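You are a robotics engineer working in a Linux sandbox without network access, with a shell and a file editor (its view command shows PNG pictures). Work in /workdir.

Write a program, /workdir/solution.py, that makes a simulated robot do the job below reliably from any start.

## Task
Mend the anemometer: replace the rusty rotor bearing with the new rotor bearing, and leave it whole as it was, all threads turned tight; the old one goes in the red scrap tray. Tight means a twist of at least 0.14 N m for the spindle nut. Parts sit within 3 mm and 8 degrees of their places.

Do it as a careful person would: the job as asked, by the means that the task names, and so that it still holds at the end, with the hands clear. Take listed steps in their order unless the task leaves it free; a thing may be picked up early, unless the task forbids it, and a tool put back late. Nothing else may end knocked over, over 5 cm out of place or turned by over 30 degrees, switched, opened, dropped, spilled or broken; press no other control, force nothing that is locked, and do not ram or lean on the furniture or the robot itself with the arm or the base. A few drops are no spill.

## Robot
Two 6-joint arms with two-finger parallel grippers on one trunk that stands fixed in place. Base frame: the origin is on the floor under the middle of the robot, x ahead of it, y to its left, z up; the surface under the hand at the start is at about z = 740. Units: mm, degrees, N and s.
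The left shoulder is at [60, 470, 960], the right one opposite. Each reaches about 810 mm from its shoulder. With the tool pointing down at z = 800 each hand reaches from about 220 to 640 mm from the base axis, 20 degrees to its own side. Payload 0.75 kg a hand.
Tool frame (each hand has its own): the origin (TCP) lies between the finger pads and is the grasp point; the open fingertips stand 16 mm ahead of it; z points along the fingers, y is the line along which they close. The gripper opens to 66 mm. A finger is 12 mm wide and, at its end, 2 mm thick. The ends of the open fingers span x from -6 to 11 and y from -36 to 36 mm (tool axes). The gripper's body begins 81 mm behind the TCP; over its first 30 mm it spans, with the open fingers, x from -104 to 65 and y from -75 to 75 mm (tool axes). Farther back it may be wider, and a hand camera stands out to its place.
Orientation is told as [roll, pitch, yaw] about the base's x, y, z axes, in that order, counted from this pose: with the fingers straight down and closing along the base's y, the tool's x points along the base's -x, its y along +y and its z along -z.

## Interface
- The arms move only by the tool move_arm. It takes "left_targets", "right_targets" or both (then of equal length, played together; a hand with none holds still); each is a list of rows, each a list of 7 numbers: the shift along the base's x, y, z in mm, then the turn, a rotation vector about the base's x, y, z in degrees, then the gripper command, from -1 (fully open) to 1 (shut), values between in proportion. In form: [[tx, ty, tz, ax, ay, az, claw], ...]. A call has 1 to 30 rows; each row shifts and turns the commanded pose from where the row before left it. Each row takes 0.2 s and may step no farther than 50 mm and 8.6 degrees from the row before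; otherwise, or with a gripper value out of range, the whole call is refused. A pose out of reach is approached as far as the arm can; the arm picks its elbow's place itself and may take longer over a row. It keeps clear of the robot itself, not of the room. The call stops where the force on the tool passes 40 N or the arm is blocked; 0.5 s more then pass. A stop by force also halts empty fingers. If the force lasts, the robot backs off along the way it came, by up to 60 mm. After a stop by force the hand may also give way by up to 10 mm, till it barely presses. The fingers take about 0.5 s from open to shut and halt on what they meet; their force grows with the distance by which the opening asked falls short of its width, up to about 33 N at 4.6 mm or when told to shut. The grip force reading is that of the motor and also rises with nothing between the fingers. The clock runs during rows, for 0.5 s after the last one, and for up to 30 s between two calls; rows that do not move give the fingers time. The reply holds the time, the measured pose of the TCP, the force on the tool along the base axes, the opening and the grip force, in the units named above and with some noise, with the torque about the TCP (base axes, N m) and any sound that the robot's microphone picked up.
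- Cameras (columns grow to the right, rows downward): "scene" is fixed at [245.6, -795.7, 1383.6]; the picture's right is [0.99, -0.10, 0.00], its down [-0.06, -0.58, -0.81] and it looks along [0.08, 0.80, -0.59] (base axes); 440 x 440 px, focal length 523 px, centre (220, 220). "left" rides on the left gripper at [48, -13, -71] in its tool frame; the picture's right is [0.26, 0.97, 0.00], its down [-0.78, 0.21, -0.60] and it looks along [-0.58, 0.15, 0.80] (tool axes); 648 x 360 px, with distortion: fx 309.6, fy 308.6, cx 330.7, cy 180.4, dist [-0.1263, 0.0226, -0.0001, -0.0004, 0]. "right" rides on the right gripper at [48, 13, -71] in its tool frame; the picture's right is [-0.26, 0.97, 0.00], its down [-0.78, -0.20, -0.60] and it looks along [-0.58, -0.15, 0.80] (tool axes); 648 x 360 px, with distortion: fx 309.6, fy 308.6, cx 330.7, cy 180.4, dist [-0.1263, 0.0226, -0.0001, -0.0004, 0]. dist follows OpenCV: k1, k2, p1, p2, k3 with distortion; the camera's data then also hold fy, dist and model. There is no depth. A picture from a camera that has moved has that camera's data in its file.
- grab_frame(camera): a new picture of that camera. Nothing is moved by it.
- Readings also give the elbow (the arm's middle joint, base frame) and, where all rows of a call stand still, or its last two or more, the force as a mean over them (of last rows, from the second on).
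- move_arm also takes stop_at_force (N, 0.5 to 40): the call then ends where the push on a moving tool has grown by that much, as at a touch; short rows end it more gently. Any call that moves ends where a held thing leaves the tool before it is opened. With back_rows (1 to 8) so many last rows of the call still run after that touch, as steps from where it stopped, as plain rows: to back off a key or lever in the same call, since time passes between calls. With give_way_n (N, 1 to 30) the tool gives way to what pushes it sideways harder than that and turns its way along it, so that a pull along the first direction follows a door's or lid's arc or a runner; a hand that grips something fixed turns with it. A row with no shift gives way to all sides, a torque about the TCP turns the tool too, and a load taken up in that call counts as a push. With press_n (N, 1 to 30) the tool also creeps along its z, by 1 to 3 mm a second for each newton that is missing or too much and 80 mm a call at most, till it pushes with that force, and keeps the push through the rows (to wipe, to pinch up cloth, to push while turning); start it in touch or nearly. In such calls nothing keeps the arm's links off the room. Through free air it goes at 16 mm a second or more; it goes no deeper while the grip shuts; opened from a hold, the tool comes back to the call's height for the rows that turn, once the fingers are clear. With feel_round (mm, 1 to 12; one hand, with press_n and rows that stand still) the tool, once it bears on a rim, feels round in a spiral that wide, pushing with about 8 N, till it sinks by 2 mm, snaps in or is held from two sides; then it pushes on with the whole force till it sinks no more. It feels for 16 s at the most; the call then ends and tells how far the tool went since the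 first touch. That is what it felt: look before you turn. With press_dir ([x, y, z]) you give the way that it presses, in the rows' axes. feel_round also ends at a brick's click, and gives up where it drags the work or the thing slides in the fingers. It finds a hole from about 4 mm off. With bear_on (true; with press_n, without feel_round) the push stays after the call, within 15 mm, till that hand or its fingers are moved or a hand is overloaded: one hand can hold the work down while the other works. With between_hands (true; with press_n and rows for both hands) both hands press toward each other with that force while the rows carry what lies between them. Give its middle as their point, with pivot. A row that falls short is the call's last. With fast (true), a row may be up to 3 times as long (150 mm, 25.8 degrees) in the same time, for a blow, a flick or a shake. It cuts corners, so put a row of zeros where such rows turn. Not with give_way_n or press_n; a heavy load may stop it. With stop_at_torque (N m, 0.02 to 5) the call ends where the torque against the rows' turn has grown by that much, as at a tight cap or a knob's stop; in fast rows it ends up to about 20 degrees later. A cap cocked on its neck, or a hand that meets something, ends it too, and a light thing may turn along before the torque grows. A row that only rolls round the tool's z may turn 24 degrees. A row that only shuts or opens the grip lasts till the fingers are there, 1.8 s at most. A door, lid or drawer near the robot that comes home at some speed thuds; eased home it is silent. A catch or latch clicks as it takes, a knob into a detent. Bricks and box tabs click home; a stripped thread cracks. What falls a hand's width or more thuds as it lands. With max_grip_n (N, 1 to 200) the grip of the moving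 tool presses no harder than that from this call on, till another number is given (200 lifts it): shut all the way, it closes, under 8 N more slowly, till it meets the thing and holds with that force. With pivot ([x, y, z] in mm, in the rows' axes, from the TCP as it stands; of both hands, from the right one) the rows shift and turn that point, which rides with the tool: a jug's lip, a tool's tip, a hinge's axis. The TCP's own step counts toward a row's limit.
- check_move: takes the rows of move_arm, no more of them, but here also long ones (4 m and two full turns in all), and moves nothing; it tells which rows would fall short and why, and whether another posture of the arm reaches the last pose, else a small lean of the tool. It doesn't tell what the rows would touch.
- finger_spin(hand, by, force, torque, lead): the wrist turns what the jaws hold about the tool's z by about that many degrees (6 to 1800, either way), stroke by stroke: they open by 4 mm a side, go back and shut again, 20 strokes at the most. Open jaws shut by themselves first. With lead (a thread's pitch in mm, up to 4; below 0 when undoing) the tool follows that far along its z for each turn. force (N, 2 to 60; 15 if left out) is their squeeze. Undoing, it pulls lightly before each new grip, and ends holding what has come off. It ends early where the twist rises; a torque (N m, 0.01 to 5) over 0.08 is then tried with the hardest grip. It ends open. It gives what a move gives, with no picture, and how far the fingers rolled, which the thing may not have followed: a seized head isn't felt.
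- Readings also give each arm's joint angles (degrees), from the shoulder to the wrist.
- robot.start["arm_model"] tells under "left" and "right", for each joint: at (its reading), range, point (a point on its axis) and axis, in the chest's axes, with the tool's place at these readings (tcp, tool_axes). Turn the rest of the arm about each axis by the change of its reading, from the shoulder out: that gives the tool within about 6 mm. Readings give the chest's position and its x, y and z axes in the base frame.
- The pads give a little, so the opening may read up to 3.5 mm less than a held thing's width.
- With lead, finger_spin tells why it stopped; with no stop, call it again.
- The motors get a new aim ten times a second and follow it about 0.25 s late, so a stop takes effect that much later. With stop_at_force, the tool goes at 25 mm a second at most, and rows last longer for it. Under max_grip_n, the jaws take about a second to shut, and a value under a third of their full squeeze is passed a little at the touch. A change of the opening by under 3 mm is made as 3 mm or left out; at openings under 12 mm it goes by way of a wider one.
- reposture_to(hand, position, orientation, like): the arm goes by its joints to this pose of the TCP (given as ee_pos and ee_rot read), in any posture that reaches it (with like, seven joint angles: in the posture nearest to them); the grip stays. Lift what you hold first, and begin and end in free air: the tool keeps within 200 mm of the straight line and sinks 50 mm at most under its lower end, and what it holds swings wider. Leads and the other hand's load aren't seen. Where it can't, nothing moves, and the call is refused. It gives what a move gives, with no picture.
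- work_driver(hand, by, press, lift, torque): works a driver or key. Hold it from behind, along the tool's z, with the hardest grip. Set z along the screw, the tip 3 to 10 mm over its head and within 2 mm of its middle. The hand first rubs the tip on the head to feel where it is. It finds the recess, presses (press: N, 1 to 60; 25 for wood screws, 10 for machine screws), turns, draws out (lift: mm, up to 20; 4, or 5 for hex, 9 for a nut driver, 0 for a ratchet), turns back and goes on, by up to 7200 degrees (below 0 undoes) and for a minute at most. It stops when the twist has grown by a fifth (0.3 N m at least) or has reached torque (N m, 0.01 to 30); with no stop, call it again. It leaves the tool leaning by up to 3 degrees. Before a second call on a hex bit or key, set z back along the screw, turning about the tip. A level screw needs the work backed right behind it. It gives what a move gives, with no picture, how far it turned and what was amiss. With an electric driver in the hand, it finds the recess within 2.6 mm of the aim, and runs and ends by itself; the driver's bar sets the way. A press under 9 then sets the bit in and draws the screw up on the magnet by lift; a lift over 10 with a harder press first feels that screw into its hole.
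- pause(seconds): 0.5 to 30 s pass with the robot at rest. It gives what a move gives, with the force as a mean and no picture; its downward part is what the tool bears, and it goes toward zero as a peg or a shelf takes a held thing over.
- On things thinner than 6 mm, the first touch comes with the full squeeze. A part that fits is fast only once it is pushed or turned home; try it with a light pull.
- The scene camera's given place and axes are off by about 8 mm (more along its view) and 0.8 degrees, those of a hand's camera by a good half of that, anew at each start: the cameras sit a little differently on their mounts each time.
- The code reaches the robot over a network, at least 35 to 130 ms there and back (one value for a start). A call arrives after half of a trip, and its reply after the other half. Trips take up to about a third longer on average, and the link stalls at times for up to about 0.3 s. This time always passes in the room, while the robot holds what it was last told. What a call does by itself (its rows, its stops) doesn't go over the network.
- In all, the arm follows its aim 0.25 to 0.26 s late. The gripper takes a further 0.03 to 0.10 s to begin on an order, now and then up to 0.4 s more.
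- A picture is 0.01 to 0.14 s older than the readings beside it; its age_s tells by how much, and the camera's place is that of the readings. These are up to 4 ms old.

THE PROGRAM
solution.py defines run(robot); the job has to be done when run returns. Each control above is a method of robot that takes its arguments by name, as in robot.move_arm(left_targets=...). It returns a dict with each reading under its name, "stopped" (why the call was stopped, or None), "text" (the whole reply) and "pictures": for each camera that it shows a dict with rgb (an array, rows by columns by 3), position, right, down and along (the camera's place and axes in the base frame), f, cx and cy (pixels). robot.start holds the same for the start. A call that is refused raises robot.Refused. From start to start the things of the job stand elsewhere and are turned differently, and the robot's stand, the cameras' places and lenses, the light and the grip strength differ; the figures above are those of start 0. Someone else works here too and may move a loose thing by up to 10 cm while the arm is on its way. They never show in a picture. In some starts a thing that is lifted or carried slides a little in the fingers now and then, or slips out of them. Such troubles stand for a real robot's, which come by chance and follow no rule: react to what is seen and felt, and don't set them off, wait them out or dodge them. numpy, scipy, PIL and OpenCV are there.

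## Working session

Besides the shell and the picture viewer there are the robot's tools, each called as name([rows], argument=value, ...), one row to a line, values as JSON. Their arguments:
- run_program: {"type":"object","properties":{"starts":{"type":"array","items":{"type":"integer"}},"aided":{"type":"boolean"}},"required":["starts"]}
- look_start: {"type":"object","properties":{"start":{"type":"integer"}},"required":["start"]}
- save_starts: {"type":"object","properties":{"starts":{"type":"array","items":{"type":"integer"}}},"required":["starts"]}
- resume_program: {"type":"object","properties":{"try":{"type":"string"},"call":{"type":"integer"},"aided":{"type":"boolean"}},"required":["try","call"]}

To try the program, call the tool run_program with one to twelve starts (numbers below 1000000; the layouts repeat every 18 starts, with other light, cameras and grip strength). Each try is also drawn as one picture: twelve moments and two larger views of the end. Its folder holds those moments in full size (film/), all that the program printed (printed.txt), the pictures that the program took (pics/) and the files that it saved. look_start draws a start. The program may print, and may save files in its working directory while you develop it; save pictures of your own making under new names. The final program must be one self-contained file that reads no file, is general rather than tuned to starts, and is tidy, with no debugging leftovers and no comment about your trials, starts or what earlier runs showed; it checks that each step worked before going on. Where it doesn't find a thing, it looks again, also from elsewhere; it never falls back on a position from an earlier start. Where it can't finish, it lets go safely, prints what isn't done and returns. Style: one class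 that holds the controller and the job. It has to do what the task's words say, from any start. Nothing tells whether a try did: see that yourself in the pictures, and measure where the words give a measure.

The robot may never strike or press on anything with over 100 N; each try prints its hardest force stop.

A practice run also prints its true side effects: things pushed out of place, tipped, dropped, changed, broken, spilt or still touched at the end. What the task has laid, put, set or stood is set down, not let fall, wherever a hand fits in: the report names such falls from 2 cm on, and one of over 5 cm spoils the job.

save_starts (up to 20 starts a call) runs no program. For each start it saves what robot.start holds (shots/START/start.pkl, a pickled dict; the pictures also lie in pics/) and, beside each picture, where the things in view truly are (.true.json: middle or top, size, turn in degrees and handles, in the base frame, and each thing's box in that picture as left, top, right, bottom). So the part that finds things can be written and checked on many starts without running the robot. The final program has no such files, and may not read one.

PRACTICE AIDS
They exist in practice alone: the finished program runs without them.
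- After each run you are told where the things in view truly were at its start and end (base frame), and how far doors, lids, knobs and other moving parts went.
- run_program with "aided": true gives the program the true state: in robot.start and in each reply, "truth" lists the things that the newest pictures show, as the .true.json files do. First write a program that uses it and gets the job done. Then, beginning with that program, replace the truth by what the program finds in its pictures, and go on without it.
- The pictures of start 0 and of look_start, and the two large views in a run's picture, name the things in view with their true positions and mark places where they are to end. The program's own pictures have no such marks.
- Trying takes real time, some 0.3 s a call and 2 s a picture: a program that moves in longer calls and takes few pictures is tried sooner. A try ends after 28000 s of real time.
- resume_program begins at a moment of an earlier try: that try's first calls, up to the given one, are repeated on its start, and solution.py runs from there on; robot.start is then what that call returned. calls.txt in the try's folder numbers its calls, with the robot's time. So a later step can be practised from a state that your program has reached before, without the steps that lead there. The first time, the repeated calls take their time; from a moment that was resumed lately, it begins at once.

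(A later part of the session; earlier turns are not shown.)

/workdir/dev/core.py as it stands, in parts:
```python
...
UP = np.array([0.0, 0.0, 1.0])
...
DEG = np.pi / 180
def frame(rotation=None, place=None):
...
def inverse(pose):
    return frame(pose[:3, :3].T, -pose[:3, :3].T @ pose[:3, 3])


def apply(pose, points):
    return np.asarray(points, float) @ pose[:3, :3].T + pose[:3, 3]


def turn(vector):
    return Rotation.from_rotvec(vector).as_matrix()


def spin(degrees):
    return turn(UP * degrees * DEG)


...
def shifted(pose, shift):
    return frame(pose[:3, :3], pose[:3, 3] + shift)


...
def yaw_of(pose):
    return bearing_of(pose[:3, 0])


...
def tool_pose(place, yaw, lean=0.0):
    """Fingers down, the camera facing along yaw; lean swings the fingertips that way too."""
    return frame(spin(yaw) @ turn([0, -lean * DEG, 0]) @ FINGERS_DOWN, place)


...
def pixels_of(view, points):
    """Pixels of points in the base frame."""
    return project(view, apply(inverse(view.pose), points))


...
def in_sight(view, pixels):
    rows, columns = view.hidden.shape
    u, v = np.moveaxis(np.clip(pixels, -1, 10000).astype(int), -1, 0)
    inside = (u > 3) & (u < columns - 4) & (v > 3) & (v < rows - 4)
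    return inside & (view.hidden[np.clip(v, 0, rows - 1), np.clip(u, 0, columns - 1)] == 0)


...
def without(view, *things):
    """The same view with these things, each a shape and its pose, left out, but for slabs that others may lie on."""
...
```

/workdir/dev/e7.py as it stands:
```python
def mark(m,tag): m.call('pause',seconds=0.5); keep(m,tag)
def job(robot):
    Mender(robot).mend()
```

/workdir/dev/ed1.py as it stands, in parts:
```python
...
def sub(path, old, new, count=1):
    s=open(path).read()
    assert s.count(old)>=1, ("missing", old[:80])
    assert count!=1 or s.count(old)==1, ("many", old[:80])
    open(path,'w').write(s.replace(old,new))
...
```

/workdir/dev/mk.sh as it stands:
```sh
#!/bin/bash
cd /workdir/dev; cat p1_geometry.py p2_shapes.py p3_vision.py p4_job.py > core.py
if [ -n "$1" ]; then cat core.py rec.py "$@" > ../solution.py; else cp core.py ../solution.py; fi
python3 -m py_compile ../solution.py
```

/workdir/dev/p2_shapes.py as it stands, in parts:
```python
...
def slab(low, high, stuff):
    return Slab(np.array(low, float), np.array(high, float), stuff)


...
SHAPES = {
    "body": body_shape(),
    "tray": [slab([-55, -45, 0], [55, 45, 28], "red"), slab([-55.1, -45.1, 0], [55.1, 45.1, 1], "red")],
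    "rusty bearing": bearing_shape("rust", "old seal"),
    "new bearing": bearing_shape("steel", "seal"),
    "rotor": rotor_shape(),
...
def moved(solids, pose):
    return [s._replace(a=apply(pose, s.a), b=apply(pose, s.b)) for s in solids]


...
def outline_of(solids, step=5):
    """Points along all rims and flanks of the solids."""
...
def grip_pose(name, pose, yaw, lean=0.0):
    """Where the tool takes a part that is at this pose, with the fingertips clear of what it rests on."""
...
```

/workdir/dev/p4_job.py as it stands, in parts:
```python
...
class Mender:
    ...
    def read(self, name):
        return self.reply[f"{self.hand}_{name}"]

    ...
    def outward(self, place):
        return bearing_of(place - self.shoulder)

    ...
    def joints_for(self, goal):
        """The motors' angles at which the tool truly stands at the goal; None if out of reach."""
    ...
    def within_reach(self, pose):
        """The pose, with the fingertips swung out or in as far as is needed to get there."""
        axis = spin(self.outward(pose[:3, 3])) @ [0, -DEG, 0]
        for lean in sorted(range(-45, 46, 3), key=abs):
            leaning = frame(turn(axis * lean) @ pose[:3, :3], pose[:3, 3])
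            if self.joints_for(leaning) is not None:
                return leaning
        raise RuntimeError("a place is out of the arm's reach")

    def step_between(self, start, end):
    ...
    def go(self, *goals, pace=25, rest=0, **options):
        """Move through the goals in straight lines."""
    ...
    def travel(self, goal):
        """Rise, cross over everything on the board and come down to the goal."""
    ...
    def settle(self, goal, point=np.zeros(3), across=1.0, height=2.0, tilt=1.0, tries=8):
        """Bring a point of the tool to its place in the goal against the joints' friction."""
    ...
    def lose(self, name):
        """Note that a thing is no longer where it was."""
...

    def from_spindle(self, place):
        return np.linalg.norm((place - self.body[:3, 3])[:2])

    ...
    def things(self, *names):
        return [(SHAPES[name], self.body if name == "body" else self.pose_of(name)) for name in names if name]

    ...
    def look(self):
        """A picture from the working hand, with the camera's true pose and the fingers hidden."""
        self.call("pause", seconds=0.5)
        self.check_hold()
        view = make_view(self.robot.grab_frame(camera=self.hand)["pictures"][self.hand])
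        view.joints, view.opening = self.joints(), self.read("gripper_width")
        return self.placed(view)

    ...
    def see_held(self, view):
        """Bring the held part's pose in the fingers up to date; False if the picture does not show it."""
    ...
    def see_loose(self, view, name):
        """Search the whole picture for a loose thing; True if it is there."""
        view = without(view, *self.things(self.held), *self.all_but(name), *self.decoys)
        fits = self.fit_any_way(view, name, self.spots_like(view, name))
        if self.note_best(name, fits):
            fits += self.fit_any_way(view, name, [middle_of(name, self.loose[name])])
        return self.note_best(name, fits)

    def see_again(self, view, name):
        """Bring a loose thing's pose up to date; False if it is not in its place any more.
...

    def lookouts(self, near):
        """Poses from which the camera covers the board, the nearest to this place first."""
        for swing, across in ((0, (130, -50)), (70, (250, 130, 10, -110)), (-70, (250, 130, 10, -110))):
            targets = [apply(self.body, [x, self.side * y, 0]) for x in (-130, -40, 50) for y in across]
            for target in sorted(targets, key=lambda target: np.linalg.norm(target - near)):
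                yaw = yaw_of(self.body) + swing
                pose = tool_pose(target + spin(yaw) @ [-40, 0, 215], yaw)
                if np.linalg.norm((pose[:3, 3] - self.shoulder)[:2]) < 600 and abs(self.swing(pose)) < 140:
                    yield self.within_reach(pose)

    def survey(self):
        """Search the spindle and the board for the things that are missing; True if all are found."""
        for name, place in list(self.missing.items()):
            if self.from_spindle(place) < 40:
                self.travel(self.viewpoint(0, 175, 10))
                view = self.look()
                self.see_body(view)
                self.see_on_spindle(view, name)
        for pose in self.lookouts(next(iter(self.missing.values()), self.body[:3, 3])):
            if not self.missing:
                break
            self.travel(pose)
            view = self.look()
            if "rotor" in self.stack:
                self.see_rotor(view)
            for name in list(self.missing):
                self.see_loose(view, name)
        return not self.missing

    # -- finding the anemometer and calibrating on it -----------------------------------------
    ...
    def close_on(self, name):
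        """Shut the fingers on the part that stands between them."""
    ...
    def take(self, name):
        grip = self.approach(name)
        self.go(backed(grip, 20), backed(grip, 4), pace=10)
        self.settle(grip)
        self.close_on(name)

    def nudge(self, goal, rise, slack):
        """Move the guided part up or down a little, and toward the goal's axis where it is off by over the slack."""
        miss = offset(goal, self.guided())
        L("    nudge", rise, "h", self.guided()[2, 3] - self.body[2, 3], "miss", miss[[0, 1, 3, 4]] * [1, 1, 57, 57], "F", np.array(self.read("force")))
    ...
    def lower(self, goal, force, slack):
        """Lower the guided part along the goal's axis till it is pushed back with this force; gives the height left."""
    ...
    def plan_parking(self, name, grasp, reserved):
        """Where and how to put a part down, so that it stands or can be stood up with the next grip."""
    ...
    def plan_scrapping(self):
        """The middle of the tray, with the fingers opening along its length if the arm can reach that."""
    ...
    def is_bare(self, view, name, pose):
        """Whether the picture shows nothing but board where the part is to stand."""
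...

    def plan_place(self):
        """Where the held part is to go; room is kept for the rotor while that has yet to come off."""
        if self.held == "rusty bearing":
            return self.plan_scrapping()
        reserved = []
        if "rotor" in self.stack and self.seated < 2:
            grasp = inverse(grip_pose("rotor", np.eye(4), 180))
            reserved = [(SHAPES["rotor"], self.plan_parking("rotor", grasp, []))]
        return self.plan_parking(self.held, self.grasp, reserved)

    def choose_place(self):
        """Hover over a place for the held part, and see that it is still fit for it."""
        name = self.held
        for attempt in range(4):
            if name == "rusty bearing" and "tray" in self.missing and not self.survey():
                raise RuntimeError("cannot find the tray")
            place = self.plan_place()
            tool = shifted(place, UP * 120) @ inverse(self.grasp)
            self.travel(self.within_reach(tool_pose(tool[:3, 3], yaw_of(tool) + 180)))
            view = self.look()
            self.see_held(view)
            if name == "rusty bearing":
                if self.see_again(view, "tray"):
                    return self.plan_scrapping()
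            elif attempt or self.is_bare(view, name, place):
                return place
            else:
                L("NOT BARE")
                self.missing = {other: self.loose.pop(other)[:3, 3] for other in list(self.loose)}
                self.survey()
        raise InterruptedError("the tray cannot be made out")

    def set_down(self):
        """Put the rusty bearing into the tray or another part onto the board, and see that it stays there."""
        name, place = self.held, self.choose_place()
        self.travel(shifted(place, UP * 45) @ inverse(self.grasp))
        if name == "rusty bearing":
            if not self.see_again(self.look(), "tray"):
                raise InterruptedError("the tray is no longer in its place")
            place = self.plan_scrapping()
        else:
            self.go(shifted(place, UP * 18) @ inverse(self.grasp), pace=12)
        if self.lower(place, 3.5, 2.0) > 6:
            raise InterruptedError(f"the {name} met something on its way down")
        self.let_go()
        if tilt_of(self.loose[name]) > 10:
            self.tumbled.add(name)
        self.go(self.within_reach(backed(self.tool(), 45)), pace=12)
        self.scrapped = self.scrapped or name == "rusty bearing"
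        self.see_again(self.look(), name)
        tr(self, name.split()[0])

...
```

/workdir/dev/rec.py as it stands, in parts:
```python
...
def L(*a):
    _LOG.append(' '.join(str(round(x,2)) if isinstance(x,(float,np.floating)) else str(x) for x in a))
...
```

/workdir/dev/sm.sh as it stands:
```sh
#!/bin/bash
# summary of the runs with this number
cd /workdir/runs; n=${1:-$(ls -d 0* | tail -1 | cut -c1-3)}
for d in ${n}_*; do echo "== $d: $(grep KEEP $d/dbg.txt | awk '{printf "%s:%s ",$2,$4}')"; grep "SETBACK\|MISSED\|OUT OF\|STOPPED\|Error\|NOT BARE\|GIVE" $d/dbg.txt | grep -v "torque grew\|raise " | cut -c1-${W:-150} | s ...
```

```bash
cd /workdir/dev; cp p4_job.py p4_v4.txt; cat ed1.py; cat > /tmp/e.py <<'E'
import sys; sys.path.insert(0,'/workdir/dev')
from ed1 import *
P='/workdir/dev/p4_job.py'
sub('/workdir/dev/p2_shapes.py','''[slab([-55, -45, 0], [55, 45, 28], "red"), slab([-55.1, -45.1, 0], [55.1, 45.1, 1], "red")]''','''[slab([-54.7, -44.7, 0], [54.7, 44.7, 27], "red"), slab([-54.8, -44.8, 0], [54.8, 44.8, 1], "red")]''')
sub(P,'''        """The pose, with the fingertips swung out or in as far as is needed to get there."""
        axis = spin(self.outward(pose[:3, 3])) @ [0, -DEG, 0]
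        for lean in sorted(range(-45, 46, 3), key=abs):
            leaning = frame(turn(axis * lean) @ pose[:3, :3], pose[:3, 3])
            if self.joints_for(leaning) is not None:
                return leaning
        raise RuntimeError("a place is out of the arm's reach")
''','''        """The pose, with the fingertips swung out, in or down as far as is needed to get there."""
        axis = spin(self.outward(pose[:3, 3])) @ [0, -DEG, 0]
        droop = np.cross(pose[:3, 2], -UP)
        for share, lean in product((0, 0.25, 0.5, 1), sorted(range(-45, 46, 3), key=abs)):
            leaning = frame(turn(axis * lean) @ turn(droop * share) @ pose[:3, :3], pose[:3, 3])
            if self.joints_for(leaning) is not None:
                return leaning
        raise InterruptedError("a place is out of the arm's reach")
''')
sub(P,'''    def lookouts(self, near):''','''    def see_tray(self):
        """Look at the whole tray from beside it, as a part of it leaves its pose open."""
        for aside in (160, 190, -170):
            place = self.loose["tray"][:3, 3]
            yaw = self.outward(place)
            self.travel(self.within_reach(tool_pose(place + spin(yaw) @ [-10, -self.side * aside, 240], yaw)))
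            view = self.look()
            if self.held:
                self.see_held(view)
            if not self.see_loose(view, "tray"):
                return self.lose("tray")
            rim = pixels_of(view, apply(self.loose["tray"], outline_of(SHAPES["tray"])))
            L("  tray", aside, in_sight(without(view, *self.things(self.held)), rim).mean(), self.loose["tray"][:3, 3], yaw_of(self.loose["tray"]))
            if in_sight(without(view, *self.things(self.held)), rim).mean() > 0.95:
                break
        return None

    def lookouts(self, near):''')
sub(P,'''            for name in list(self.missing):
                self.see_loose(view, name)
        return not self.missing
''','''            if "tray" in [name for name in list(self.missing) if self.see_loose(view, name)]:
                self.see_tray()
        return not self.missing
''')
sub(P,'''    def from_spindle(self, place):''','''    def forget_board(self):
        """Note that the loose things may all have been moved."""
        self.missing.update({name: self.loose.pop(name)[:3, 3] for name in list(self.loose)})

    def from_spindle(self, place):''')
sub(P,'''        self.settle(grip)
        self.close_on(name)
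''','''        self.settle(grip)
        if self.tool()[2, 3] > grip[2, 3] + 6:
            self.forget_board()
            raise InterruptedError(f"the fingers met something on their way to the {name}")
        self.close_on(name)
''')
a=open(P).read()
i=a.index('    def plan_place(self):'); j=a.index('        if self.lower(place, 3.5, 2.0) > 6:')
a=a[:i]+'''    def plan_place(self):
        """Where the held part is to go; room is kept for the rotor while that has yet to come off."""
        reserved = []
        if "rotor" in self.stack and self.seated < 2:
            grasp = inverse(grip_pose("rotor", np.eye(4), 180))
            reserved = [(SHAPES["rotor"], self.plan_parking("rotor", grasp, []))]
        return self.plan_parking(self.held, self.grasp, reserved)

    def over_board(self):
        """Bring the held part to just above a free place on the board; gives that place."""
        for attempt in range(2):
            place = self.plan_place()
            tool = shifted(place, UP * 120) @ inverse(self.grasp)
            self.travel(self.within_reach(tool_pose(tool[:3, 3], yaw_of(tool) + 180)))
            view = self.look()
            self.see_held(view)
            if attempt or self.is_bare(view, self.held, place):
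                break
            L("NOT BARE")
            self.forget_board()
            self.survey()
        self.travel(shifted(place, UP * 45) @ inverse(self.grasp))
        self.go(shifted(place, UP * 18) @ inverse(self.grasp), pace=12)
        return place

    def over_tray(self):
        """Bring the held part to just above the middle of the tray; gives its place there."""
        if "tray" in self.loose:
            self.see_tray()
        if "tray" in self.missing:
            self.survey()
        if "tray" in self.missing:
            raise RuntimeError("cannot find the tray")
        self.travel(shifted(self.plan_scrapping(), UP * 45) @ inverse(self.grasp))
        if not self.see_again(self.look(), "tray"):
            raise InterruptedError("the tray is no longer in its place")
        return self.plan_scrapping()

    def set_down(self):
        """Put the rusty bearing into the tray or another part onto the board, and see that it stays there."""
        name = self.held
        place = self.over_tray() if name == "rusty bearing" else self.over_board()
'''+a[j:]
open(P,'w').write(a)
E
python3 /tmp/e.py; ./mk.sh e7.py; grep -n "def set_down" -A22 p4_job.py
```

```text
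import re
def sub(path, old, new, count=1):
    s=open(path).read()
    assert s.count(old)>=1, ("missing", old[:80])
    assert count!=1 or s.count(old)==1, ("many", old[:80])
    open(path,'w').write(s.replace(old,new))
def between(path, a, b, new):
    s=open(path).read()
    i=s.index(a); j=s.index(b,i+1) if b else len(s)
    open(path,'w').write(s[:i]+new+s[j:])
835:    def set_down(self):
836-        """Put the rusty bearing into the tray or another part onto the board, and see that it stays there."""
837-        name = self.held
838-        place = self.over_tray() if name == "rusty bearing" else self.over_board()
839-        if self.lower(place, 3.5, 2.0) > 6:
840-            raise InterruptedError(f"the {name} met something on its way down")
841-        self.let_go()
842-        if tilt_of(self.loose[name]) > 10:
843-            self.tumbled.add(name)
844-        self.go(self.within_reach(backed(self.tool(), 45)), pace=12)
845-        self.scrapped = self.scrapped or name == "rusty bearing"
846-        self.see_again(self.look(), name)
847-        tr(self, name.split()[0])
848-
849-    # -- taking apart -------------------------------------------------------------------------
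850-
851-    def body_lift(self, level):
852-        """How far the body has been dragged up from this level."""
853-        view, body = self.look(), self.body
854-        self.see_held(view)
855-        if self.see_body(view) or self.see_body(view, tilt=3):
856-            lift = self.body[2, 3] - level
857-        else:
```

run_program(starts=[100,101,102,103,104,105,106,107,108,109,110,111], aided=true)

```text
start 100: the program ran to its end; ended at 825 s after 633 calls; force stops 0; side effects: none; picture: runs/047_start100/film.png
truly, at the start (base frame, mm): new rotor bearing middle [357.0, -217.0, 757.0], turned 144.0 degrees; cup rotor middle [447.0, -79.0, 836.0], turned -90.0 degrees; rain cowl middle [450.0, -60.0, 853.0], turned -90.0 degrees; spindle nut middle [450.0, -60.0, 870.0], turned -90.0 degrees; rusty rotor bearing middle [450.0, -60.0, 819.0], turned -90.0 degrees; red scrap tray inside top [490.0, -320.0, 754.0], turned -90.0 degrees; anemometer body middle [450.0, -60.0, 811.0], turned -90.0 degrees; anemometer kit board middle [420.0, -60.0, 749.0], turned -90.0 degrees; scrap tray middle [490.0, -320.0, 764.0], turned -90.0 degrees
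truly, at the end (base frame, mm): new rotor bearing middle [449.0, -60.0, 819.0], turned 148.0 degrees; cup rotor middle [446.0, -79.0, 836.0], turned -91.0 degrees; rain cowl middle [450.0, -60.0, 853.0], turned -102.0 degrees; spindle nut middle [449.0, -60.0, 870.0], turned 116.0 degrees; rusty rotor bearing middle [493.0, -319.0, 761.0], turned -137.0 degrees; red scrap tray inside top [490.0, -320.0, 754.0], turned -90.0 degrees; anemometer body middle [449.0, -60.0, 811.0], turned -90.0 degrees; anemometer kit board middle [420.0, -60.0, 749.0], turned -90.0 degrees; anemometer leaflet middle [703.0, 0.0, 873.0], turned -90.0 degrees; scrap tray middle [490.0, -320.0, 764.0], turned -90.0 degrees
The anemometer has its new bearing, the nut is tight and the rusty bearing is in the tray.

start 101: the program ran to its end; ended at 802 s after 583 calls; force stops 0; side effects: none; picture: runs/047_start101/film.png
truly, at the start (base frame, mm): new rotor bearing middle [310.0, -173.0, 757.0], turned 23.0 degrees; cup rotor middle [447.0, -79.0, 836.0], turned -90.0 degrees; rain cowl middle [450.0, -60.0, 853.0], turned -90.0 degrees; spindle nut middle [450.0, -60.0, 870.0], turned -90.0 degrees; rusty rotor bearing middle [450.0, -60.0, 819.0], turned -90.0 degrees; red scrap tray inside top [490.0, -320.0, 754.0], turned -90.0 degrees; anemometer body middle [450.0, -60.0, 811.0], turned -90.0 degrees; anemometer kit board middle [420.0, -60.0, 749.0], turned -90.0 degrees; scrap tray middle [490.0, -320.0, 764.0], turned -90.0 degrees
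truly, at the end (base frame, mm): new rotor bearing middle [450.0, -60.0, 819.0], turned 18.0 degrees; cup rotor middle [445.0, -79.0, 836.0], turned -91.0 degrees; rain cowl middle [449.0, -60.0, 853.0], turned 2.0 degrees; spindle nut middle [449.0, -60.0, 870.0], turned 120.0 degrees; rusty rotor bearing middle [493.0, -320.0, 761.0], turned -145.0 degrees; red scrap tray inside top [490.0, -320.0, 754.0], turned -90.0 degrees; anemometer body middle [449.0, -60.0, 811.0], turned -90.0 degrees; anemometer kit board middle [420.0, -60.0, 749.0], turned -90.0 degrees; anemometer leaflet middle [716.0, 47.0, 873.0], turned -93.0 degrees; scrap tray middle [490.0, -320.0, 764.0], turned -90.0 degrees
The anemometer has its new bearing, the nut is tight and the rusty bearing is in the tray.

start 102: the program ran to its end; ended at 922 s after 670 calls; force stops 0; side effects: none; picture: runs/047_start102/film.png
truly, at the start (base frame, mm): new rotor bearing middle [485.0, -184.0, 757.0], turned 56.0 degrees; cup rotor middle [447.0, -79.0, 836.0], turned -90.0 degrees; rain cowl middle [450.0, -60.0, 853.0], turned -90.0 degrees; spindle nut middle [450.0, -60.0, 870.0], turned -90.0 degrees; rusty rotor bearing middle [450.0, -60.0, 819.0], turned -90.0 degrees; red scrap tray inside top [374.0, -251.0, 754.0], turned -169.0 degrees; anemometer body middle [450.0, -60.0, 811.0], turned -90.0 degrees; anemometer kit board middle [420.0, -60.0, 749.0], turned -90.0 degrees; scrap tray middle [374.0, -251.0, 764.0], turned -169.0 degrees; anemometer leaflet middle [734.0, 30.0, 873.0], turned -93.0 degrees
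truly, at the end (base frame, mm): new rotor bearing middle [450.0, -60.0, 819.0], turned 69.0 degrees; cup rotor middle [446.0, -79.0, 836.0], turned -91.0 degrees; rain cowl middle [450.0, -60.0, 853.0], turned -85.0 degrees; spindle nut middle [450.0, -60.0, 870.0], turned 142.0 degrees; rusty rotor bearing middle [375.0, -251.0, 761.0], turned -49.0 degrees; red scrap tray inside top [374.0, -251.0, 754.0], turned -169.0 degrees; anemometer body middle [450.0, -60.0, 811.0], turned -90.0 degrees; anemometer kit board middle [420.0, -60.0, 749.0], turned -90.0 degrees; scrap tray middle [374.0, -251.0, 764.0], turned -169.0 degrees; anemometer leaflet middle [734.0, 30.0, 873.0], turned -93.0 degrees
The anemometer has its new bearing, the nut is tight and the rusty bearing is in the tray.

start 103: the program ran to its end; ended at 779 s after 553 calls; force stops 0; side effects: none; picture: runs/047_start103/film.png
truly, at the start (base frame, mm): new rotor bearing middle [359.0, -178.0, 757.0], turned -124.0 degrees; cup rotor middle [447.0, -79.0, 836.0], turned -90.0 degrees; rain cowl middle [450.0, -60.0, 853.0], turned -90.0 degrees; spindle nut middle [450.0, -60.0, 870.0], turned -90.0 degrees; rusty rotor bearing middle [450.0, -60.0, 819.0], turned -90.0 degrees; red scrap tray inside top [391.0, -294.0, 754.0], turned -49.0 degrees; scrap tray middle [391.0, -294.0, 764.0], turned -49.0 degrees; anemometer body middle [450.0, -60.0, 811.0], turned -90.0 degrees; anemometer kit board middle [420.0, -60.0, 749.0], turned -90.0 degrees
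truly, at the end (base frame, mm): new rotor bearing middle [450.0, -60.0, 819.0], turned -124.0 degrees; cup rotor middle [445.0, -78.0, 836.0], turned -92.0 degrees; rain cowl middle [450.0, -59.0, 853.0], turned -101.0 degrees; spindle nut middle [450.0, -60.0, 870.0], turned -173.0 degrees; rusty rotor bearing middle [406.0, -282.0, 761.0], turned -96.0 degrees; red scrap tray inside top [391.0, -294.0, 754.0], turned -49.0 degrees; anemometer body middle [450.0, -60.0, 811.0], turned -91.0 degrees; anemometer kit board middle [420.0, -60.0, 749.0], turned -90.0 degrees; anemometer leaflet middle [735.0, -83.0, 873.0], turned -92.0 degrees; scrap tray middle [391.0, -294.0, 764.0], turned -49.0 degrees
The anemometer has its new bearing, the nut is tight and the rusty bearing is in the tray.

start 104: the program ran to its end; ended at 934 s after 648 calls; force stops 0; side effects: none; picture: runs/047_start104/film.png
truly, at the start (base frame, mm): new rotor bearing middle [526.0, 165.0, 757.0], turned -68.0 degrees; cup rotor middle [442.0, 260.0, 836.0], turned -45.0 degrees; rain cowl middle [431.0, 276.0, 853.0], turned -45.0 degrees; spindle nut middle [431.0, 276.0, 870.0], turned -45.0 degrees; rusty rotor bearing middle [431.0, 276.0, 819.0], turned -45.0 degrees; red scrap tray inside top [458.0, 42.0, 754.0], turned -131.0 degrees; scrap tray middle [458.0, 42.0, 764.0], turned -131.0 degrees; anemometer body middle [431.0, 276.0, 811.0], turned -45.0 degrees; anemometer kit board middle [410.0, 255.0, 749.0], turned -45.0 degrees
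truly, at the end (base frame, mm): new rotor bearing middle [432.0, 277.0, 819.0], turned -61.0 degrees; cup rotor middle [442.0, 262.0, 836.0], turned -45.0 degrees; rain cowl middle [431.0, 277.0, 853.0], turned -45.0 degrees; spindle nut middle [431.0, 277.0, 870.0], turned 166.0 degrees; rusty rotor bearing middle [457.0, 42.0, 761.0], turned -58.0 degrees; red scrap tray inside top [458.0, 42.0, 754.0], turned -131.0 degrees; anemometer body middle [431.0, 277.0, 811.0], turned -45.0 degrees; anemometer kit board middle [410.0, 255.0, 749.0], turned -45.0 degrees; scrap tray middle [458.0, 42.0, 764.0], turned -131.0 degrees; anemometer leaflet middle [666.0, 473.0, 873.0], turned -63.0 degrees; wire brush middle [658.0, -445.0, 870.0], turned -135.0 degrees
The anemometer has its new bearing, the nut is tight and the rusty bearing is in the tray.

start 105: the program ran to its end; ended at 798 s after 591 calls; force stops 0; side effects: none; picture: runs/047_start105/film.png
truly, at the start (base frame, mm): new rotor bearing middle [381.0, -194.0, 757.0], turned -52.0 degrees; cup rotor middle [397.0, -79.0, 836.0], turned -90.0 degrees; rain cowl middle [400.0, -60.0, 853.0], turned -90.0 degrees; spindle nut middle [400.0, -60.0, 870.0], turned -90.0 degrees; rusty rotor bearing middle [400.0, -60.0, 819.0], turned -90.0 degrees; red scrap tray inside top [440.0, -320.0, 754.0], turned -90.0 degrees; anemometer body middle [400.0, -60.0, 811.0], turned -90.0 degrees; anemometer kit board middle [370.0, -60.0, 749.0], turned -90.0 degrees; scrap tray middle [440.0, -320.0, 764.0], turned -90.0 degrees; anemometer leaflet middle [677.0, -132.0, 873.0], turned -84.0 degrees
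truly, at the end (base frame, mm): new rotor bearing middle [399.0, -61.0, 819.0], turned -41.0 degrees; cup rotor middle [395.0, -79.0, 836.0], turned -90.0 degrees; rain cowl middle [399.0, -61.0, 853.0], turned -8.0 degrees; spindle nut middle [399.0, -60.0, 870.0], turned 150.0 degrees; rusty rotor bearing middle [443.0, -320.0, 761.0], turned -149.0 degrees; red scrap tray inside top [440.0, -320.0, 754.0], turned -90.0 degrees; anemometer body middle [399.0, -60.0, 811.0], turned -90.0 degrees; anemometer kit board middle [370.0, -60.0, 749.0], turned -90.0 degrees; anemometer leaflet middle [677.0, -132.0, 873.0], turned -84.0 degrees; scrap tray middle [440.0, -320.0, 764.0], turned -90.0 degrees; orange t-shirt middle [583.0, 463.0, 784.0], its own corners (two of the hem, then the upper outer ends) [[574.0, 557.0, 744.0], [602.0, 453.0, 742.0], [454.0, 544.0, 752.0], [642.0, 532.0, 741.0]], the middle of its top edge [550.0, 353.0, 744.0], 12% lying open
The anemometer has its new bearing, the nut is tight and the rusty bearing is in the tray.

start 106: the program ran to its end; ended at 894 s after 657 calls; force stops 0; side effects: none; picture: runs/047_start106/film.png
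truly, at the start (base frame, mm): new rotor bearing middle [378.0, -16.0, 757.0], turned -99.0 degrees; cup rotor middle [347.0, -129.0, 836.0], turned -90.0 degrees; rain cowl middle [350.0, -110.0, 853.0], turned -90.0 degrees; spindle nut middle [350.0, -110.0, 870.0], turned -90.0 degrees; rusty rotor bearing middle [350.0, -110.0, 819.0], turned -90.0 degrees; red scrap tray inside top [324.0, -323.0, 754.0], turned -24.0 degrees; anemometer body middle [350.0, -110.0, 811.0], turned -90.0 degrees; anemometer kit board middle [320.0, -110.0, 749.0], turned -90.0 degrees; scrap tray middle [324.0, -323.0, 764.0], turned -24.0 degrees; anemometer leaflet middle [655.0, -93.0, 873.0], turned -78.0 degrees
truly, at the end (base frame, mm): new rotor bearing middle [350.0, -110.0, 819.0], turned -120.0 degrees; cup rotor middle [346.0, -129.0, 836.0], turned -91.0 degrees; rain cowl middle [350.0, -110.0, 853.0], turned -98.0 degrees; spindle nut middle [350.0, -110.0, 870.0], turned 118.0 degrees; rusty rotor bearing middle [331.0, -307.0, 761.0], turned -80.0 degrees; red scrap tray inside top [324.0, -323.0, 754.0], turned -24.0 degrees; anemometer body middle [350.0, -110.0, 811.0], turned -91.0 degrees; anemometer kit board middle [320.0, -110.0, 749.0], turned -90.0 degrees; scrap tray middle [324.0, -323.0, 764.0], turned -24.0 degrees; anemometer leaflet middle [655.0, -93.0, 873.0], turned -78.0 degrees; orange t-shirt middle [533.0, 413.0, 784.0], its own corners (two of the hem, then the upper outer ends) [[524.0, 507.0, 744.0], [552.0, 403.0, 742.0], [404.0, 494.0, 752.0], [592.0, 482.0, 741.0]], the middle of its top edge [500.0, 303.0, 744.0], 12% lying open
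The anemometer has its new bearing, the nut is tight and the rusty bearing is in the tray.

start 107: the program ran to its end; ended at 854 s after 635 calls; force stops 0; side effects: none; picture: runs/047_start107/film.png
truly, at the start (base frame, mm): new rotor bearing middle [325.0, -165.0, 757.0], turned 168.0 degrees; cup rotor middle [397.0, -79.0, 836.0], turned -90.0 degrees; rain cowl middle [400.0, -60.0, 853.0], turned -90.0 degrees; spindle nut middle [400.0, -60.0, 870.0], turned -90.0 degrees; rusty rotor bearing middle [400.0, -60.0, 819.0], turned -90.0 degrees; red scrap tray inside top [352.0, -260.0, 754.0], turned 4.0 degrees; anemometer body middle [400.0, -60.0, 811.0], turned -90.0 degrees; anemometer kit board middle [370.0, -60.0, 749.0], turned -90.0 degrees; scrap tray middle [352.0, -260.0, 764.0], turned 4.0 degrees; anemometer leaflet middle [681.0, 30.0, 873.0], turned -81.0 degrees
truly, at the end (base frame, mm): new rotor bearing middle [400.0, -60.0, 819.0], turned 169.0 degrees; cup rotor middle [398.0, -79.0, 836.0], turned -85.0 degrees; rain cowl middle [400.0, -60.0, 853.0], turned -87.0 degrees; spindle nut middle [400.0, -60.0, 870.0], turned 109.0 degrees; rusty rotor bearing middle [351.0, -260.0, 761.0], turned -52.0 degrees; red scrap tray inside top [352.0, -260.0, 754.0], turned 4.0 degrees; anemometer body middle [400.0, -60.0, 811.0], turned -91.0 degrees; anemometer kit board middle [370.0, -60.0, 749.0], turned -90.0 degrees; scrap tray middle [352.0, -260.0, 764.0], turned 4.0 degrees; anemometer leaflet middle [681.0, 30.0, 873.0], turned -81.0 degrees; orange t-shirt middle [583.0, 463.0, 784.0], its own corners (two of the hem, then the upper outer ends) [[574.0, 557.0, 744.0], [602.0, 453.0, 742.0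], [454.0, 544.0, 752.0], [642.0, 532.0, 741.0]], the middle of its top edge [550.0, 353.0, 744.0], 12% lying open
The anemometer has its new bearing, the nut is tight and the rusty bearing is in the tray.

start 108: the program ran to its end; ended at 786 s after 596 calls; force stops 0; side effects: none; picture: runs/047_start108/film.png
truly, at the start (base frame, mm): new rotor bearing middle [327.0, -190.0, 757.0], turned -45.0 degrees; cup rotor middle [347.0, -79.0, 836.0], turned -90.0 degrees; rain cowl middle [350.0, -60.0, 853.0], turned -90.0 degrees; spindle nut middle [350.0, -60.0, 870.0], turned -90.0 degrees; rusty rotor bearing middle [350.0, -60.0, 819.0], turned -90.0 degrees; red scrap tray inside top [390.0, -320.0, 754.0], turned -90.0 degrees; anemometer body middle [350.0, -60.0, 811.0], turned -90.0 degrees; anemometer kit board middle [320.0, -60.0, 749.0], turned -90.0 degrees; scrap tray middle [390.0, -320.0, 764.0], turned -90.0 degrees; anemometer leaflet middle [628.0, -65.0, 873.0], turned -81.0 degrees
truly, at the end (base frame, mm): new rotor bearing middle [349.0, -61.0, 819.0], turned -35.0 degrees; cup rotor middle [346.0, -79.0, 836.0], turned -89.0 degrees; rain cowl middle [349.0, -60.0, 853.0], turned -134.0 degrees; spindle nut middle [349.0, -60.0, 870.0], turned 139.0 degrees; rusty rotor bearing middle [389.0, -319.0, 761.0], turned -150.0 degrees; red scrap tray inside top [390.0, -320.0, 754.0], turned -90.0 degrees; anemometer body middle [349.0, -60.0, 811.0], turned -90.0 degrees; anemometer kit board middle [320.0, -60.0, 749.0], turned -90.0 degrees; anemometer leaflet middle [628.0, -65.0, 873.0], turned -81.0 degrees; scrap tray middle [390.0, -320.0, 764.0], turned -90.0 degrees; orange t-shirt middle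 [533.0, 463.0, 784.0], its own corners (two of the hem, then the upper outer ends) [[524.0, 557.0, 744.0], [552.0, 453.0, 742.0], [404.0, 544.0, 752.0], [592.0, 532.0, 741.0]], the middle of its top edge [500.0, 353.0, 744.0], 12% lying open
The anemometer has its new bearing, the nut is tight and the rusty bearing is in the tray.

start 109: the program ran to its end; ended at 829 s after 618 calls; force stops 0; side effects: none; picture: runs/047_start109/film.png
truly, at the start (base frame, mm): new rotor bearing middle [289.0, -200.0, 757.0], turned -101.0 degrees; cup rotor middle [397.0, -79.0, 836.0], turned -90.0 degrees; rain cowl middle [400.0, -60.0, 853.0], turned -90.0 degrees; spindle nut middle [400.0, -60.0, 870.0], turned -90.0 degrees; rusty rotor bearing middle [400.0, -60.0, 819.0], turned -90.0 degrees; red scrap tray inside top [440.0, -320.0, 754.0], turned -90.0 degrees; anemometer body middle [400.0, -60.0, 811.0], turned -90.0 degrees; anemometer kit board middle [370.0, -60.0, 749.0], turned -90.0 degrees; scrap tray middle [440.0, -320.0, 764.0], turned -90.0 degrees; anemometer leaflet middle [666.0, -52.0, 873.0], turned -85.0 degrees
truly, at the end (base frame, mm): cup rotor middle [396.0, -80.0, 836.0], turned -91.0 degrees; rain cowl middle [400.0, -61.0, 853.0], turned -92.0 degrees; spindle nut middle [400.0, -60.0, 870.0], turned 149.0 degrees; rusty rotor bearing middle [441.0, -319.0, 761.0], turned -151.0 degrees; red scrap tray inside top [440.0, -320.0, 754.0], turned -90.0 degrees; anemometer body middle [400.0, -60.0, 811.0], turned -91.0 degrees; anemometer kit board middle [370.0, -60.0, 749.0], turned -90.0 degrees; anemometer leaflet middle [666.0, -52.0, 873.0], turned -85.0 degrees; scrap tray middle [440.0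, -320.0, 764.0], turned -90.0 degrees; orange t-shirt middle [582.0, 463.0, 784.0], its own corners (two of the hem, then the upper outer ends) [[574.0, 557.0, 744.0], [602.0, 453.0, 742.0], [453.0, 544.0, 752.0], [642.0, 532.0, 741.0]], the middle of its top edge [550.0, 353.0, 744.0], 12% lying open
The anemometer has its new bearing, the nut is tight and the rusty bearing is in the tray.

start 110: the program ran to its end; ended at 794 s after 595 calls; force stops 0; side effects: none; picture: runs/047_start110/film.png
truly, at the start (base frame, mm): new rotor bearing middle [467.0, 22.0, 757.0], turned 12.0 degrees; cup rotor middle [447.0, -79.0, 836.0], turned -90.0 degrees; rain cowl middle [450.0, -60.0, 853.0], turned -90.0 degrees; spindle nut middle [450.0, -60.0, 870.0], turned -90.0 degrees; rusty rotor bearing middle [450.0, -60.0, 819.0], turned -90.0 degrees; red scrap tray inside top [416.0, -235.0, 754.0], turned -36.0 degrees; anemometer body middle [450.0, -60.0, 811.0], turned -90.0 degrees; anemometer kit board middle [420.0, -60.0, 749.0], turned -90.0 degrees; scrap tray middle [416.0, -235.0, 764.0], turned -36.0 degrees
truly, at the end (base frame, mm): new rotor bearing middle [449.0, -60.0, 819.0], turned 151.0 degrees; cup rotor middle [447.0, -79.0, 836.0], turned -89.0 degrees; rain cowl middle [449.0, -61.0, 853.0], turned -46.0 degrees; spindle nut middle [450.0, -60.0, 870.0], turned -159.0 degrees; rusty rotor bearing middle [427.0, -222.0, 761.0], turned -83.0 degrees; red scrap tray inside top [416.0, -235.0, 754.0], turned -36.0 degrees; anemometer body middle [450.0, -60.0, 811.0], turned -91.0 degrees; anemometer kit board middle [420.0, -60.0, 749.0], turned -90.0 degrees; scrap tray middle [416.0, -235.0, 764.0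], turned -36.0 degrees; anemometer leaflet middle [764.0, -103.0, 873.0], turned -106.0 degrees
The anemometer has its new bearing, the nut is tight and the rusty bearing is in the tray.

start 111: the program ran to its end; ended at 786 s after 578 calls; force stops 0; side effects: none; picture: runs/047_start111/film.png
truly, at the start (base frame, mm): new rotor bearing middle [341.0, -169.0, 757.0], turned 69.0 degrees; cup rotor middle [447.0, -79.0, 836.0], turned -90.0 degrees; rain cowl middle [450.0, -60.0, 853.0], turned -90.0 degrees; spindle nut middle [450.0, -60.0, 870.0], turned -90.0 degrees; rusty rotor bearing middle [450.0, -60.0, 819.0], turned -90.0 degrees; red scrap tray inside top [472.0, -237.0, 754.0], turned -94.0 degrees; anemometer body middle [450.0, -60.0, 811.0], turned -90.0 degrees; anemometer kit board middle [420.0, -60.0, 749.0], turned -90.0 degrees; scrap tray middle [472.0, -237.0, 764.0], turned -94.0 degrees; anemometer leaflet middle [698.0, -155.0, 873.0], turned -90.0 degrees
truly, at the end (base frame, mm): new rotor bearing middle [450.0, -60.0, 819.0], turned 69.0 degrees; cup rotor middle [447.0, -79.0, 836.0], turned -90.0 degrees; rain cowl middle [450.0, -60.0, 853.0], turned -102.0 degrees; spindle nut middle [450.0, -60.0, 870.0], turned 123.0 degrees; rusty rotor bearing middle [484.0, -237.0, 761.0], turned -138.0 degrees; red scrap tray inside top [472.0, -237.0, 754.0], turned -94.0 degrees; anemometer body middle [450.0, -60.0, 811.0], turned -91.0 degrees; anemometer kit board middle [420.0, -60.0, 749.0], turned -90.0 degrees; scrap tray middle [472.0, -237.0, 764.0], turned -94.0 degrees; anemometer leaflet middle [698.0, -155.0, 873.0], turned -90.0 degrees
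The anemometer has its new bearing, the nut is tight and the rusty bearing is in the tray.
```

```bash
cd /workdir/dev; ./sm.sh 047 | cut -c1-200; for s in 103 106 110 111 100; do echo $s; grep -h "loose tray\|  tray" ../runs/047_start$s/dbg.txt | cut -c1-100; done
```

```text
== 047_start100: ready:44 off_nut:130 off_cowl:210 off_rotor:267 off_rusty:379 on_new:461 on_rotor:505 on_cowl:552 on_nut:632 
  #155 move_arm STOPPED stopped in row 2 (right hand): the held thing left the tool; the commanded pose is now the measured one
SETBACK the cowl slipped out of the fingers
== 047_start101: ready:44 off_nut:123 off_cowl:172 off_rusty:339 on_new:415 on_rotor:459 on_cowl:509 on_nut:582 
  #218 move_arm STOPPED stopped in row 3 (right hand): the held thing left the tool; the commanded pose is now the measured one
SETBACK the rotor slipped out of the fingers
== 047_start102: ready:44 off_nut:122 off_cowl:166 off_rotor:220 off_rusty:410 on_new:479 on_rotor:524 on_cowl:575 on_nut:669 
== 047_start103: ready:44 off_nut:125 off_cowl:172 off_rotor:229 off_rusty:325 on_new:397 on_rotor:430 on_cowl:475 on_nut:552 
== 047_start104: ready:56 off_nut:142 off_cowl:190 off_rotor:241 off_rusty:373 on_new:469 on_rotor:516 on_cowl:562 on_nut:647 
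MISSED THE SPINDLE [  0.83  -0.39 119.75   0.45   0.41  -0.35]
== 047_start105: ready:44 off_nut:123 off_cowl:171 off_rotor:233 off_rusty:340 on_new:416 on_rotor:464 on_cowl:508 on_nut:590 
== 047_start106: ready:47 off_nut:159 off_cowl:208 off_rotor:260 off_rusty:369 on_new:458 on_rotor:505 on_cowl:550 on_nut:656 
MISSED THE SPINDLE [  0.26   0.38 119.97   0.49   0.14  -0.59]
MISSED THE SPINDLE [  0.08   0.85 119.42   0.75  -0.69   0.23]
== 047_start107: ready:44 off_nut:126 off_cowl:173 off_rotor:233 off_rusty:350 on_new:465 on_rotor:515 on_cowl:559 on_nut:634 
MISSED THE SPINDLE [  0.26   0.19 120.47  -2.95   2.34   0.06]
MISSED THE SPINDLE [  0.57   0.57 120.51  -0.03  -0.43  -0.09]
== 047_start108: ready:44 off_nut:129 off_cowl:175 off_rotor:234 off_rusty:345 on_new:412 on_rotor:464 on_cowl:517 on_nut:595 
== 047_start109: ready:44 off_nut:133 off_cowl:180 off_rotor:238 off_rusty:358 on_new:427 on_rotor:476 on_cowl:523 on_nut:617 
== 047_start110: ready:47 off_rusty:359 on_new:429 on_rotor:475 on_cowl:522 on_nut:594 
== 047_start111: ready:44 off_nut:121 off_cowl:167 off_rotor:221 off_rusty:326 on_new:400 on_rotor:451 on_cowl:497 on_nut:577 
103
  loose tray 228 board 0.87 0.67 [ -58.94 -233.19    0.27] tilt 0 to 13
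  loose tray 12 board 0.87 0.67 [ -58.9  -233.24    0.24] tilt 0 to 9
  loose tray 300 board 0.86 1.00 [ -58.61 -233.59    0.14] tilt 0 to -122
  loose tray 12 board 0.86 1.00 [ -58.6  -233.6     0.13] tilt 0 to -115
  tray 160 1.0 [ 407.68 -299.2   753.  ] 130.26
  loose tray 300 board 0.85 1.00 [ -58.97 -233.97   -0.98] tilt 0 to 82
  loose tray 12 board 0.85 1.00 [ -58.99 -233.95   -0.96] tilt 0 to 80
  tray 160 1.0 [ 407.03 -299.41  752.82] 130.18
  loose tray 1 board 0.73 0.45 [ -43.48 -221.36   -2.07] tilt 0 to -38
106
  loose tray 264 board 0.85 1.00 [ -26.66 -212.83   -0.63] tilt 0 to 145
  loose tray 12 board 0.85 1.00 [ -26.59 -212.87   -0.7 ] tilt 0 to 144
  loose tray 264 board 0.84 1.00 [ -26.09 -213.2    -1.46] tilt 0 to 68
  loose tray 12 board 0.85 1.00 [ -26.05 -213.23   -1.49] tilt 0 to 66
  tray 160 1.0 [ 326.91 -325.97  748.27] 156.12
  loose tray 264 board 0.85 1.00 [ -26.1 -213.6   -1.7] tilt 0 to 12
  loose tray 12 board 0.85 1.00 [ -26.09 -213.59   -1.7 ] tilt 0 to 9
  tray 160 0.99 [ 326.84 -326.33  748.38] 155.93
  loose tray 1 board 0.66 0.52 [ -19.51 -196.97   -0.52] tilt 0 to 29
110
  loose tray 288 board 0.86 1.00 [ -32.18 -176.31   -1.99] tilt 1 to -40
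  loose tray 12 board 0.86 1.00 [ -32.29 -176.24   -1.91] tilt 0 to -41
  loose tray 264 board 0.87 1.00 [ -34.42 -174.98   -0.17] tilt 0 to 143
  loose tray 12 board 0.87 1.00 [ -34.4  -174.99   -0.18] tilt 0 to 159
  tray 160 0.99 [ 414.33 -228.83  749.8 ] 144.45
  loose tray 276 board 0.85 1.00 [ -34.35 -174.16   -0.4 ] tilt 0 to -63
  loose tray 12 board 0.85 1.00 [ -34.33 -174.18   -0.4 ] tilt 0 to -54
  tray 160 1.0 [ 414.09 -228.93  749.43] 144.61
  loose tray 1 board 0.71 0.47 [ -22.29 -162.23   -2.03] tilt 0 to -68
111
  loose tray 288 board 0.88 1.00 [  22.08 -176.53   -0.51] tilt 0 to -72
  loose tray 12 board 0.88 1.00 [  22.05 -176.51   -0.46] tilt 0 to -76
  loose tray 252 board 0.84 1.00 [  21.88 -177.39   -1.14] tilt 0 to -105
  loose tray 12 board 0.85 1.00 [  21.87 -177.39   -1.13] tilt 0 to -112
  tray 160 1.0 [ 477.6  -243.29  751.7 ] 85.7
  loose tray 252 board 0.85 1.00 [  22.47 -177.54   -1.07] tilt 0 to -67
  loose tray 12 board 0.85 1.00 [  22.48 -177.54   -1.08] tilt 0 to -65
  tray 160 1.0 [ 477.85 -243.51  751.83] 85.58
  loose tray 1 board 0.78 0.46 [  34.46 -177.47   -0.53] tilt 0 to -90
100
  loose tray 300 board 0.96 0.71 [  30.32 -269.75   -0.02] tilt 0 to -67
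  loose tray 12 board 0.95 0.71 [  30.34 -269.78   -0.03] tilt 0 to -70
  loose tray 276 board 0.88 1.00 [  39.77 -259.7    -0.08] tilt 0 to -42
  loose tray 12 board 0.88 1.00 [  39.87 -259.83   -0.25] tilt 0 to -91
  tray 160 1.0 [ 488.35 -320.33  749.  ] 89.86
  loose tray 276 board 0.87 1.00 [  39.39 -259.3    -0.  ] tilt 0 to -139
  loose tray 12 board 0.88 1.00 [  39.38 -259.3    -0.  ] tilt 0 to 147
  tray 160 1.0 [ 487.77 -320.06  749.2 ] 89.76
  loose tray 1 board 0.75 0.33 [  42.9  -260.11    0.04] tilt 0 to 179
```

```bash
cd /workdir/dev; for s in 104 106 107; do echo "== $s"; grep -B9 "MISSED" ../runs/047_start$s/dbg.txt | cut -c1-150 | sed 's/np.float64//g; s/array//g'; done
```

```text
== 104
    nudge 0 h 125.62 miss [-0.75  0.57  0.15  0.65] F [0.9 0.1 1.6]
    nudge 0 h 125.32 miss [-0.65  0.56  0.14  0.65] F [ 1.2 -1.5  1.8]
    nudge 0 h 123.17 miss [ 1.28 -0.82 -0.21  0.04] F [-0.3  0.1  0.5]
   T new rotor bearing [431.0, 276.0, 880.0] yaw -62.0 tilt 1 [873.0, 887.0]
   T anemometer body [431.0, 276.0, 811.0] yaw -45.0 tilt 0 [750.0, 871.0]
    nudge -5.0 h 123.15 miss [-0.06  0.01 -0.01  0.39] F [0.  0.7 0.5]
    nudge -5.0 h 121.53 miss [-1.61  0.81  0.18  0.75] F [-0.1 -0.8  2.8]
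  lowered 9.05 9.1
  held new bearing 0.85 0.76 [ 0.11 -0.08 -0.11 -0.07 -1.22 -0.  ] [ 2.2   0.07 19.86] lean 2.12
MISSED THE SPINDLE [  0.83  -0.39 119.75   0.45   0.41  -0.35]
== 106
    nudge -4 h 137.13 miss [-0.25 -0.81 -0.97  0.04] F [0.1 0.2 1.4]
    nudge -4 h 133.05 miss [-0.55 -1.14 -1.04  0.09] F [ 0.5 -0.2  1.8]
    nudge -2 h 128.76 miss [-0.01  1.14 -0.47  0.02] F [-0.3  0.2  1.5]
   T new rotor bearing [349.0, -110.0, 881.0] yaw -118.0 tilt 1 [874.0, 888.0]
   T anemometer body [349.0, -111.0, 811.0] yaw -90.0 tilt 0 [750.0, 871.0]
    nudge -5.0 h 124.18 miss [ 0.11  0.19 -0.61 -0.  ] F [-3.1 -3.3 -0.7]
    nudge -5.0 h 121.58 miss [ 0.25 -0.06 -0.46 -0.13] F [-0.7 -0.4  1.2]
  lowered 9.09 7.63
  held new bearing 0.87 0.75 [-0.    0.01 -0.01 -0.02 -0.09 -0.  ] [ 1.82  0.01 17.87] lean 1.21
MISSED THE SPINDLE [  0.26   0.38 119.97   0.49   0.14  -0.59]
--
    nudge -4 h 135.07 miss [-1.08  0.09 -0.87  1.02] F [0.3 0.2 1.9]
    nudge -4 h 130.86 miss [-0.28  0.76 -0.68  0.76] F [0.5 1.  1.7]
    nudge -2 h 126.87 miss [-0.47  0.35 -0.69  0.75] F [ 0.2 -0.8  1.6]
   T spindle nut [350.0, -110.0, 886.0] yaw 121.0 tilt 0 [876.0, 896.0]
   T anemometer body [350.0, -110.0, 811.0] yaw -90.0 tilt 0 [750.0, 871.0]
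    nudge -4.69 h 125.38 miss [ 0.01 -0.07 -0.72  0.84] F [-0.2  0.6  1.4]
    nudge -2.5 h 120.29 miss [ 0.37 -1.05 -0.71  0.75] F [0.4 0.9 1.8]
  lowered 3.59 5.53
  held nut 0.94 0.6 [-0.04  0.01 -0.07  0.06  0.06 -0.  ] [ 1.19 -0.15 19.26] lean 1.16
MISSED THE SPINDLE [  0.08   0.85 119.42   0.75  -0.69   0.23]
== 107
    nudge 0 h 122.3 miss [-0.39  0.61  0.24  0.23] F [-2.3 -1.8  1.1]
    nudge 0 h 122.18 miss [-0.26  0.65  0.3   0.17] F [-2.5 -1.9  0.8]
    nudge 0 h 122.18 miss [ 0.38 -1.58 -0.33  0.06] F [-1.2 -1.3  1.2]
   T new rotor bearing [401.0, -59.0, 878.0] yaw 169.0 tilt 1 [871.0, 886.0]
   T anemometer body [400.0, -61.0, 811.0] yaw -90.0 tilt 0 [750.0, 871.0]
    nudge -5.0 h 121.97 miss [-0.12 -0.57 -0.06  0.09] F [-1.9 -3.7  0.1]
    nudge -5.0 h 121.09 miss [-0.35 -0.71 -0.12  0.15] F [-1. -1.  6.]
  lowered 9.13 10.73
  held new bearing 0.85 0.76 [ 0.86  0.    0.35  0.04 -4.15 -0.  ] [ 2.65  0.02 20.02] lean 5.08
MISSED THE SPINDLE [  0.26   0.19 120.47  -2.95   2.34   0.06]
--
    nudge -4 h 130.76 miss [ 0.08 -0.57  0.29 -0.08] F [3.7 3.  1. ]
    nudge -2 h 127.37 miss [ 0.18 -0.2   0.21 -0.01] F [3.  3.2 0. ]
   T new rotor bearing [400.0, -60.0, 882.0] yaw 169.0 tilt 0 [875.0, 889.0]
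   T anemometer body [400.0, -61.0, 811.0] yaw -90.0 tilt 0 [750.0, 871.0]
    nudge -5.0 h 125.47 miss [ 0.49  0.19  0.21 -0.01] F [3.1 3.3 1. ]
    nudge -5.0 h 124.73 miss [-0.3  -0.73 -0.07  0.26] F [-1.2 -1.7  0.8]
    nudge -5.0 h 121.06 miss [-0.22 -0.35 -0.09  0.4 ] F [1.  1.2 0.9]
  lowered 9.67 9.83
  held new bearing 0.84 0.76 [-0.02  0.03 -0.06  0.1  -0.18 -0.  ] [ 2.73 -0.02 19.99] lean 5.47
MISSED THE SPINDLE [  0.57   0.57 120.51  -0.03  -0.43  -0.09]
```

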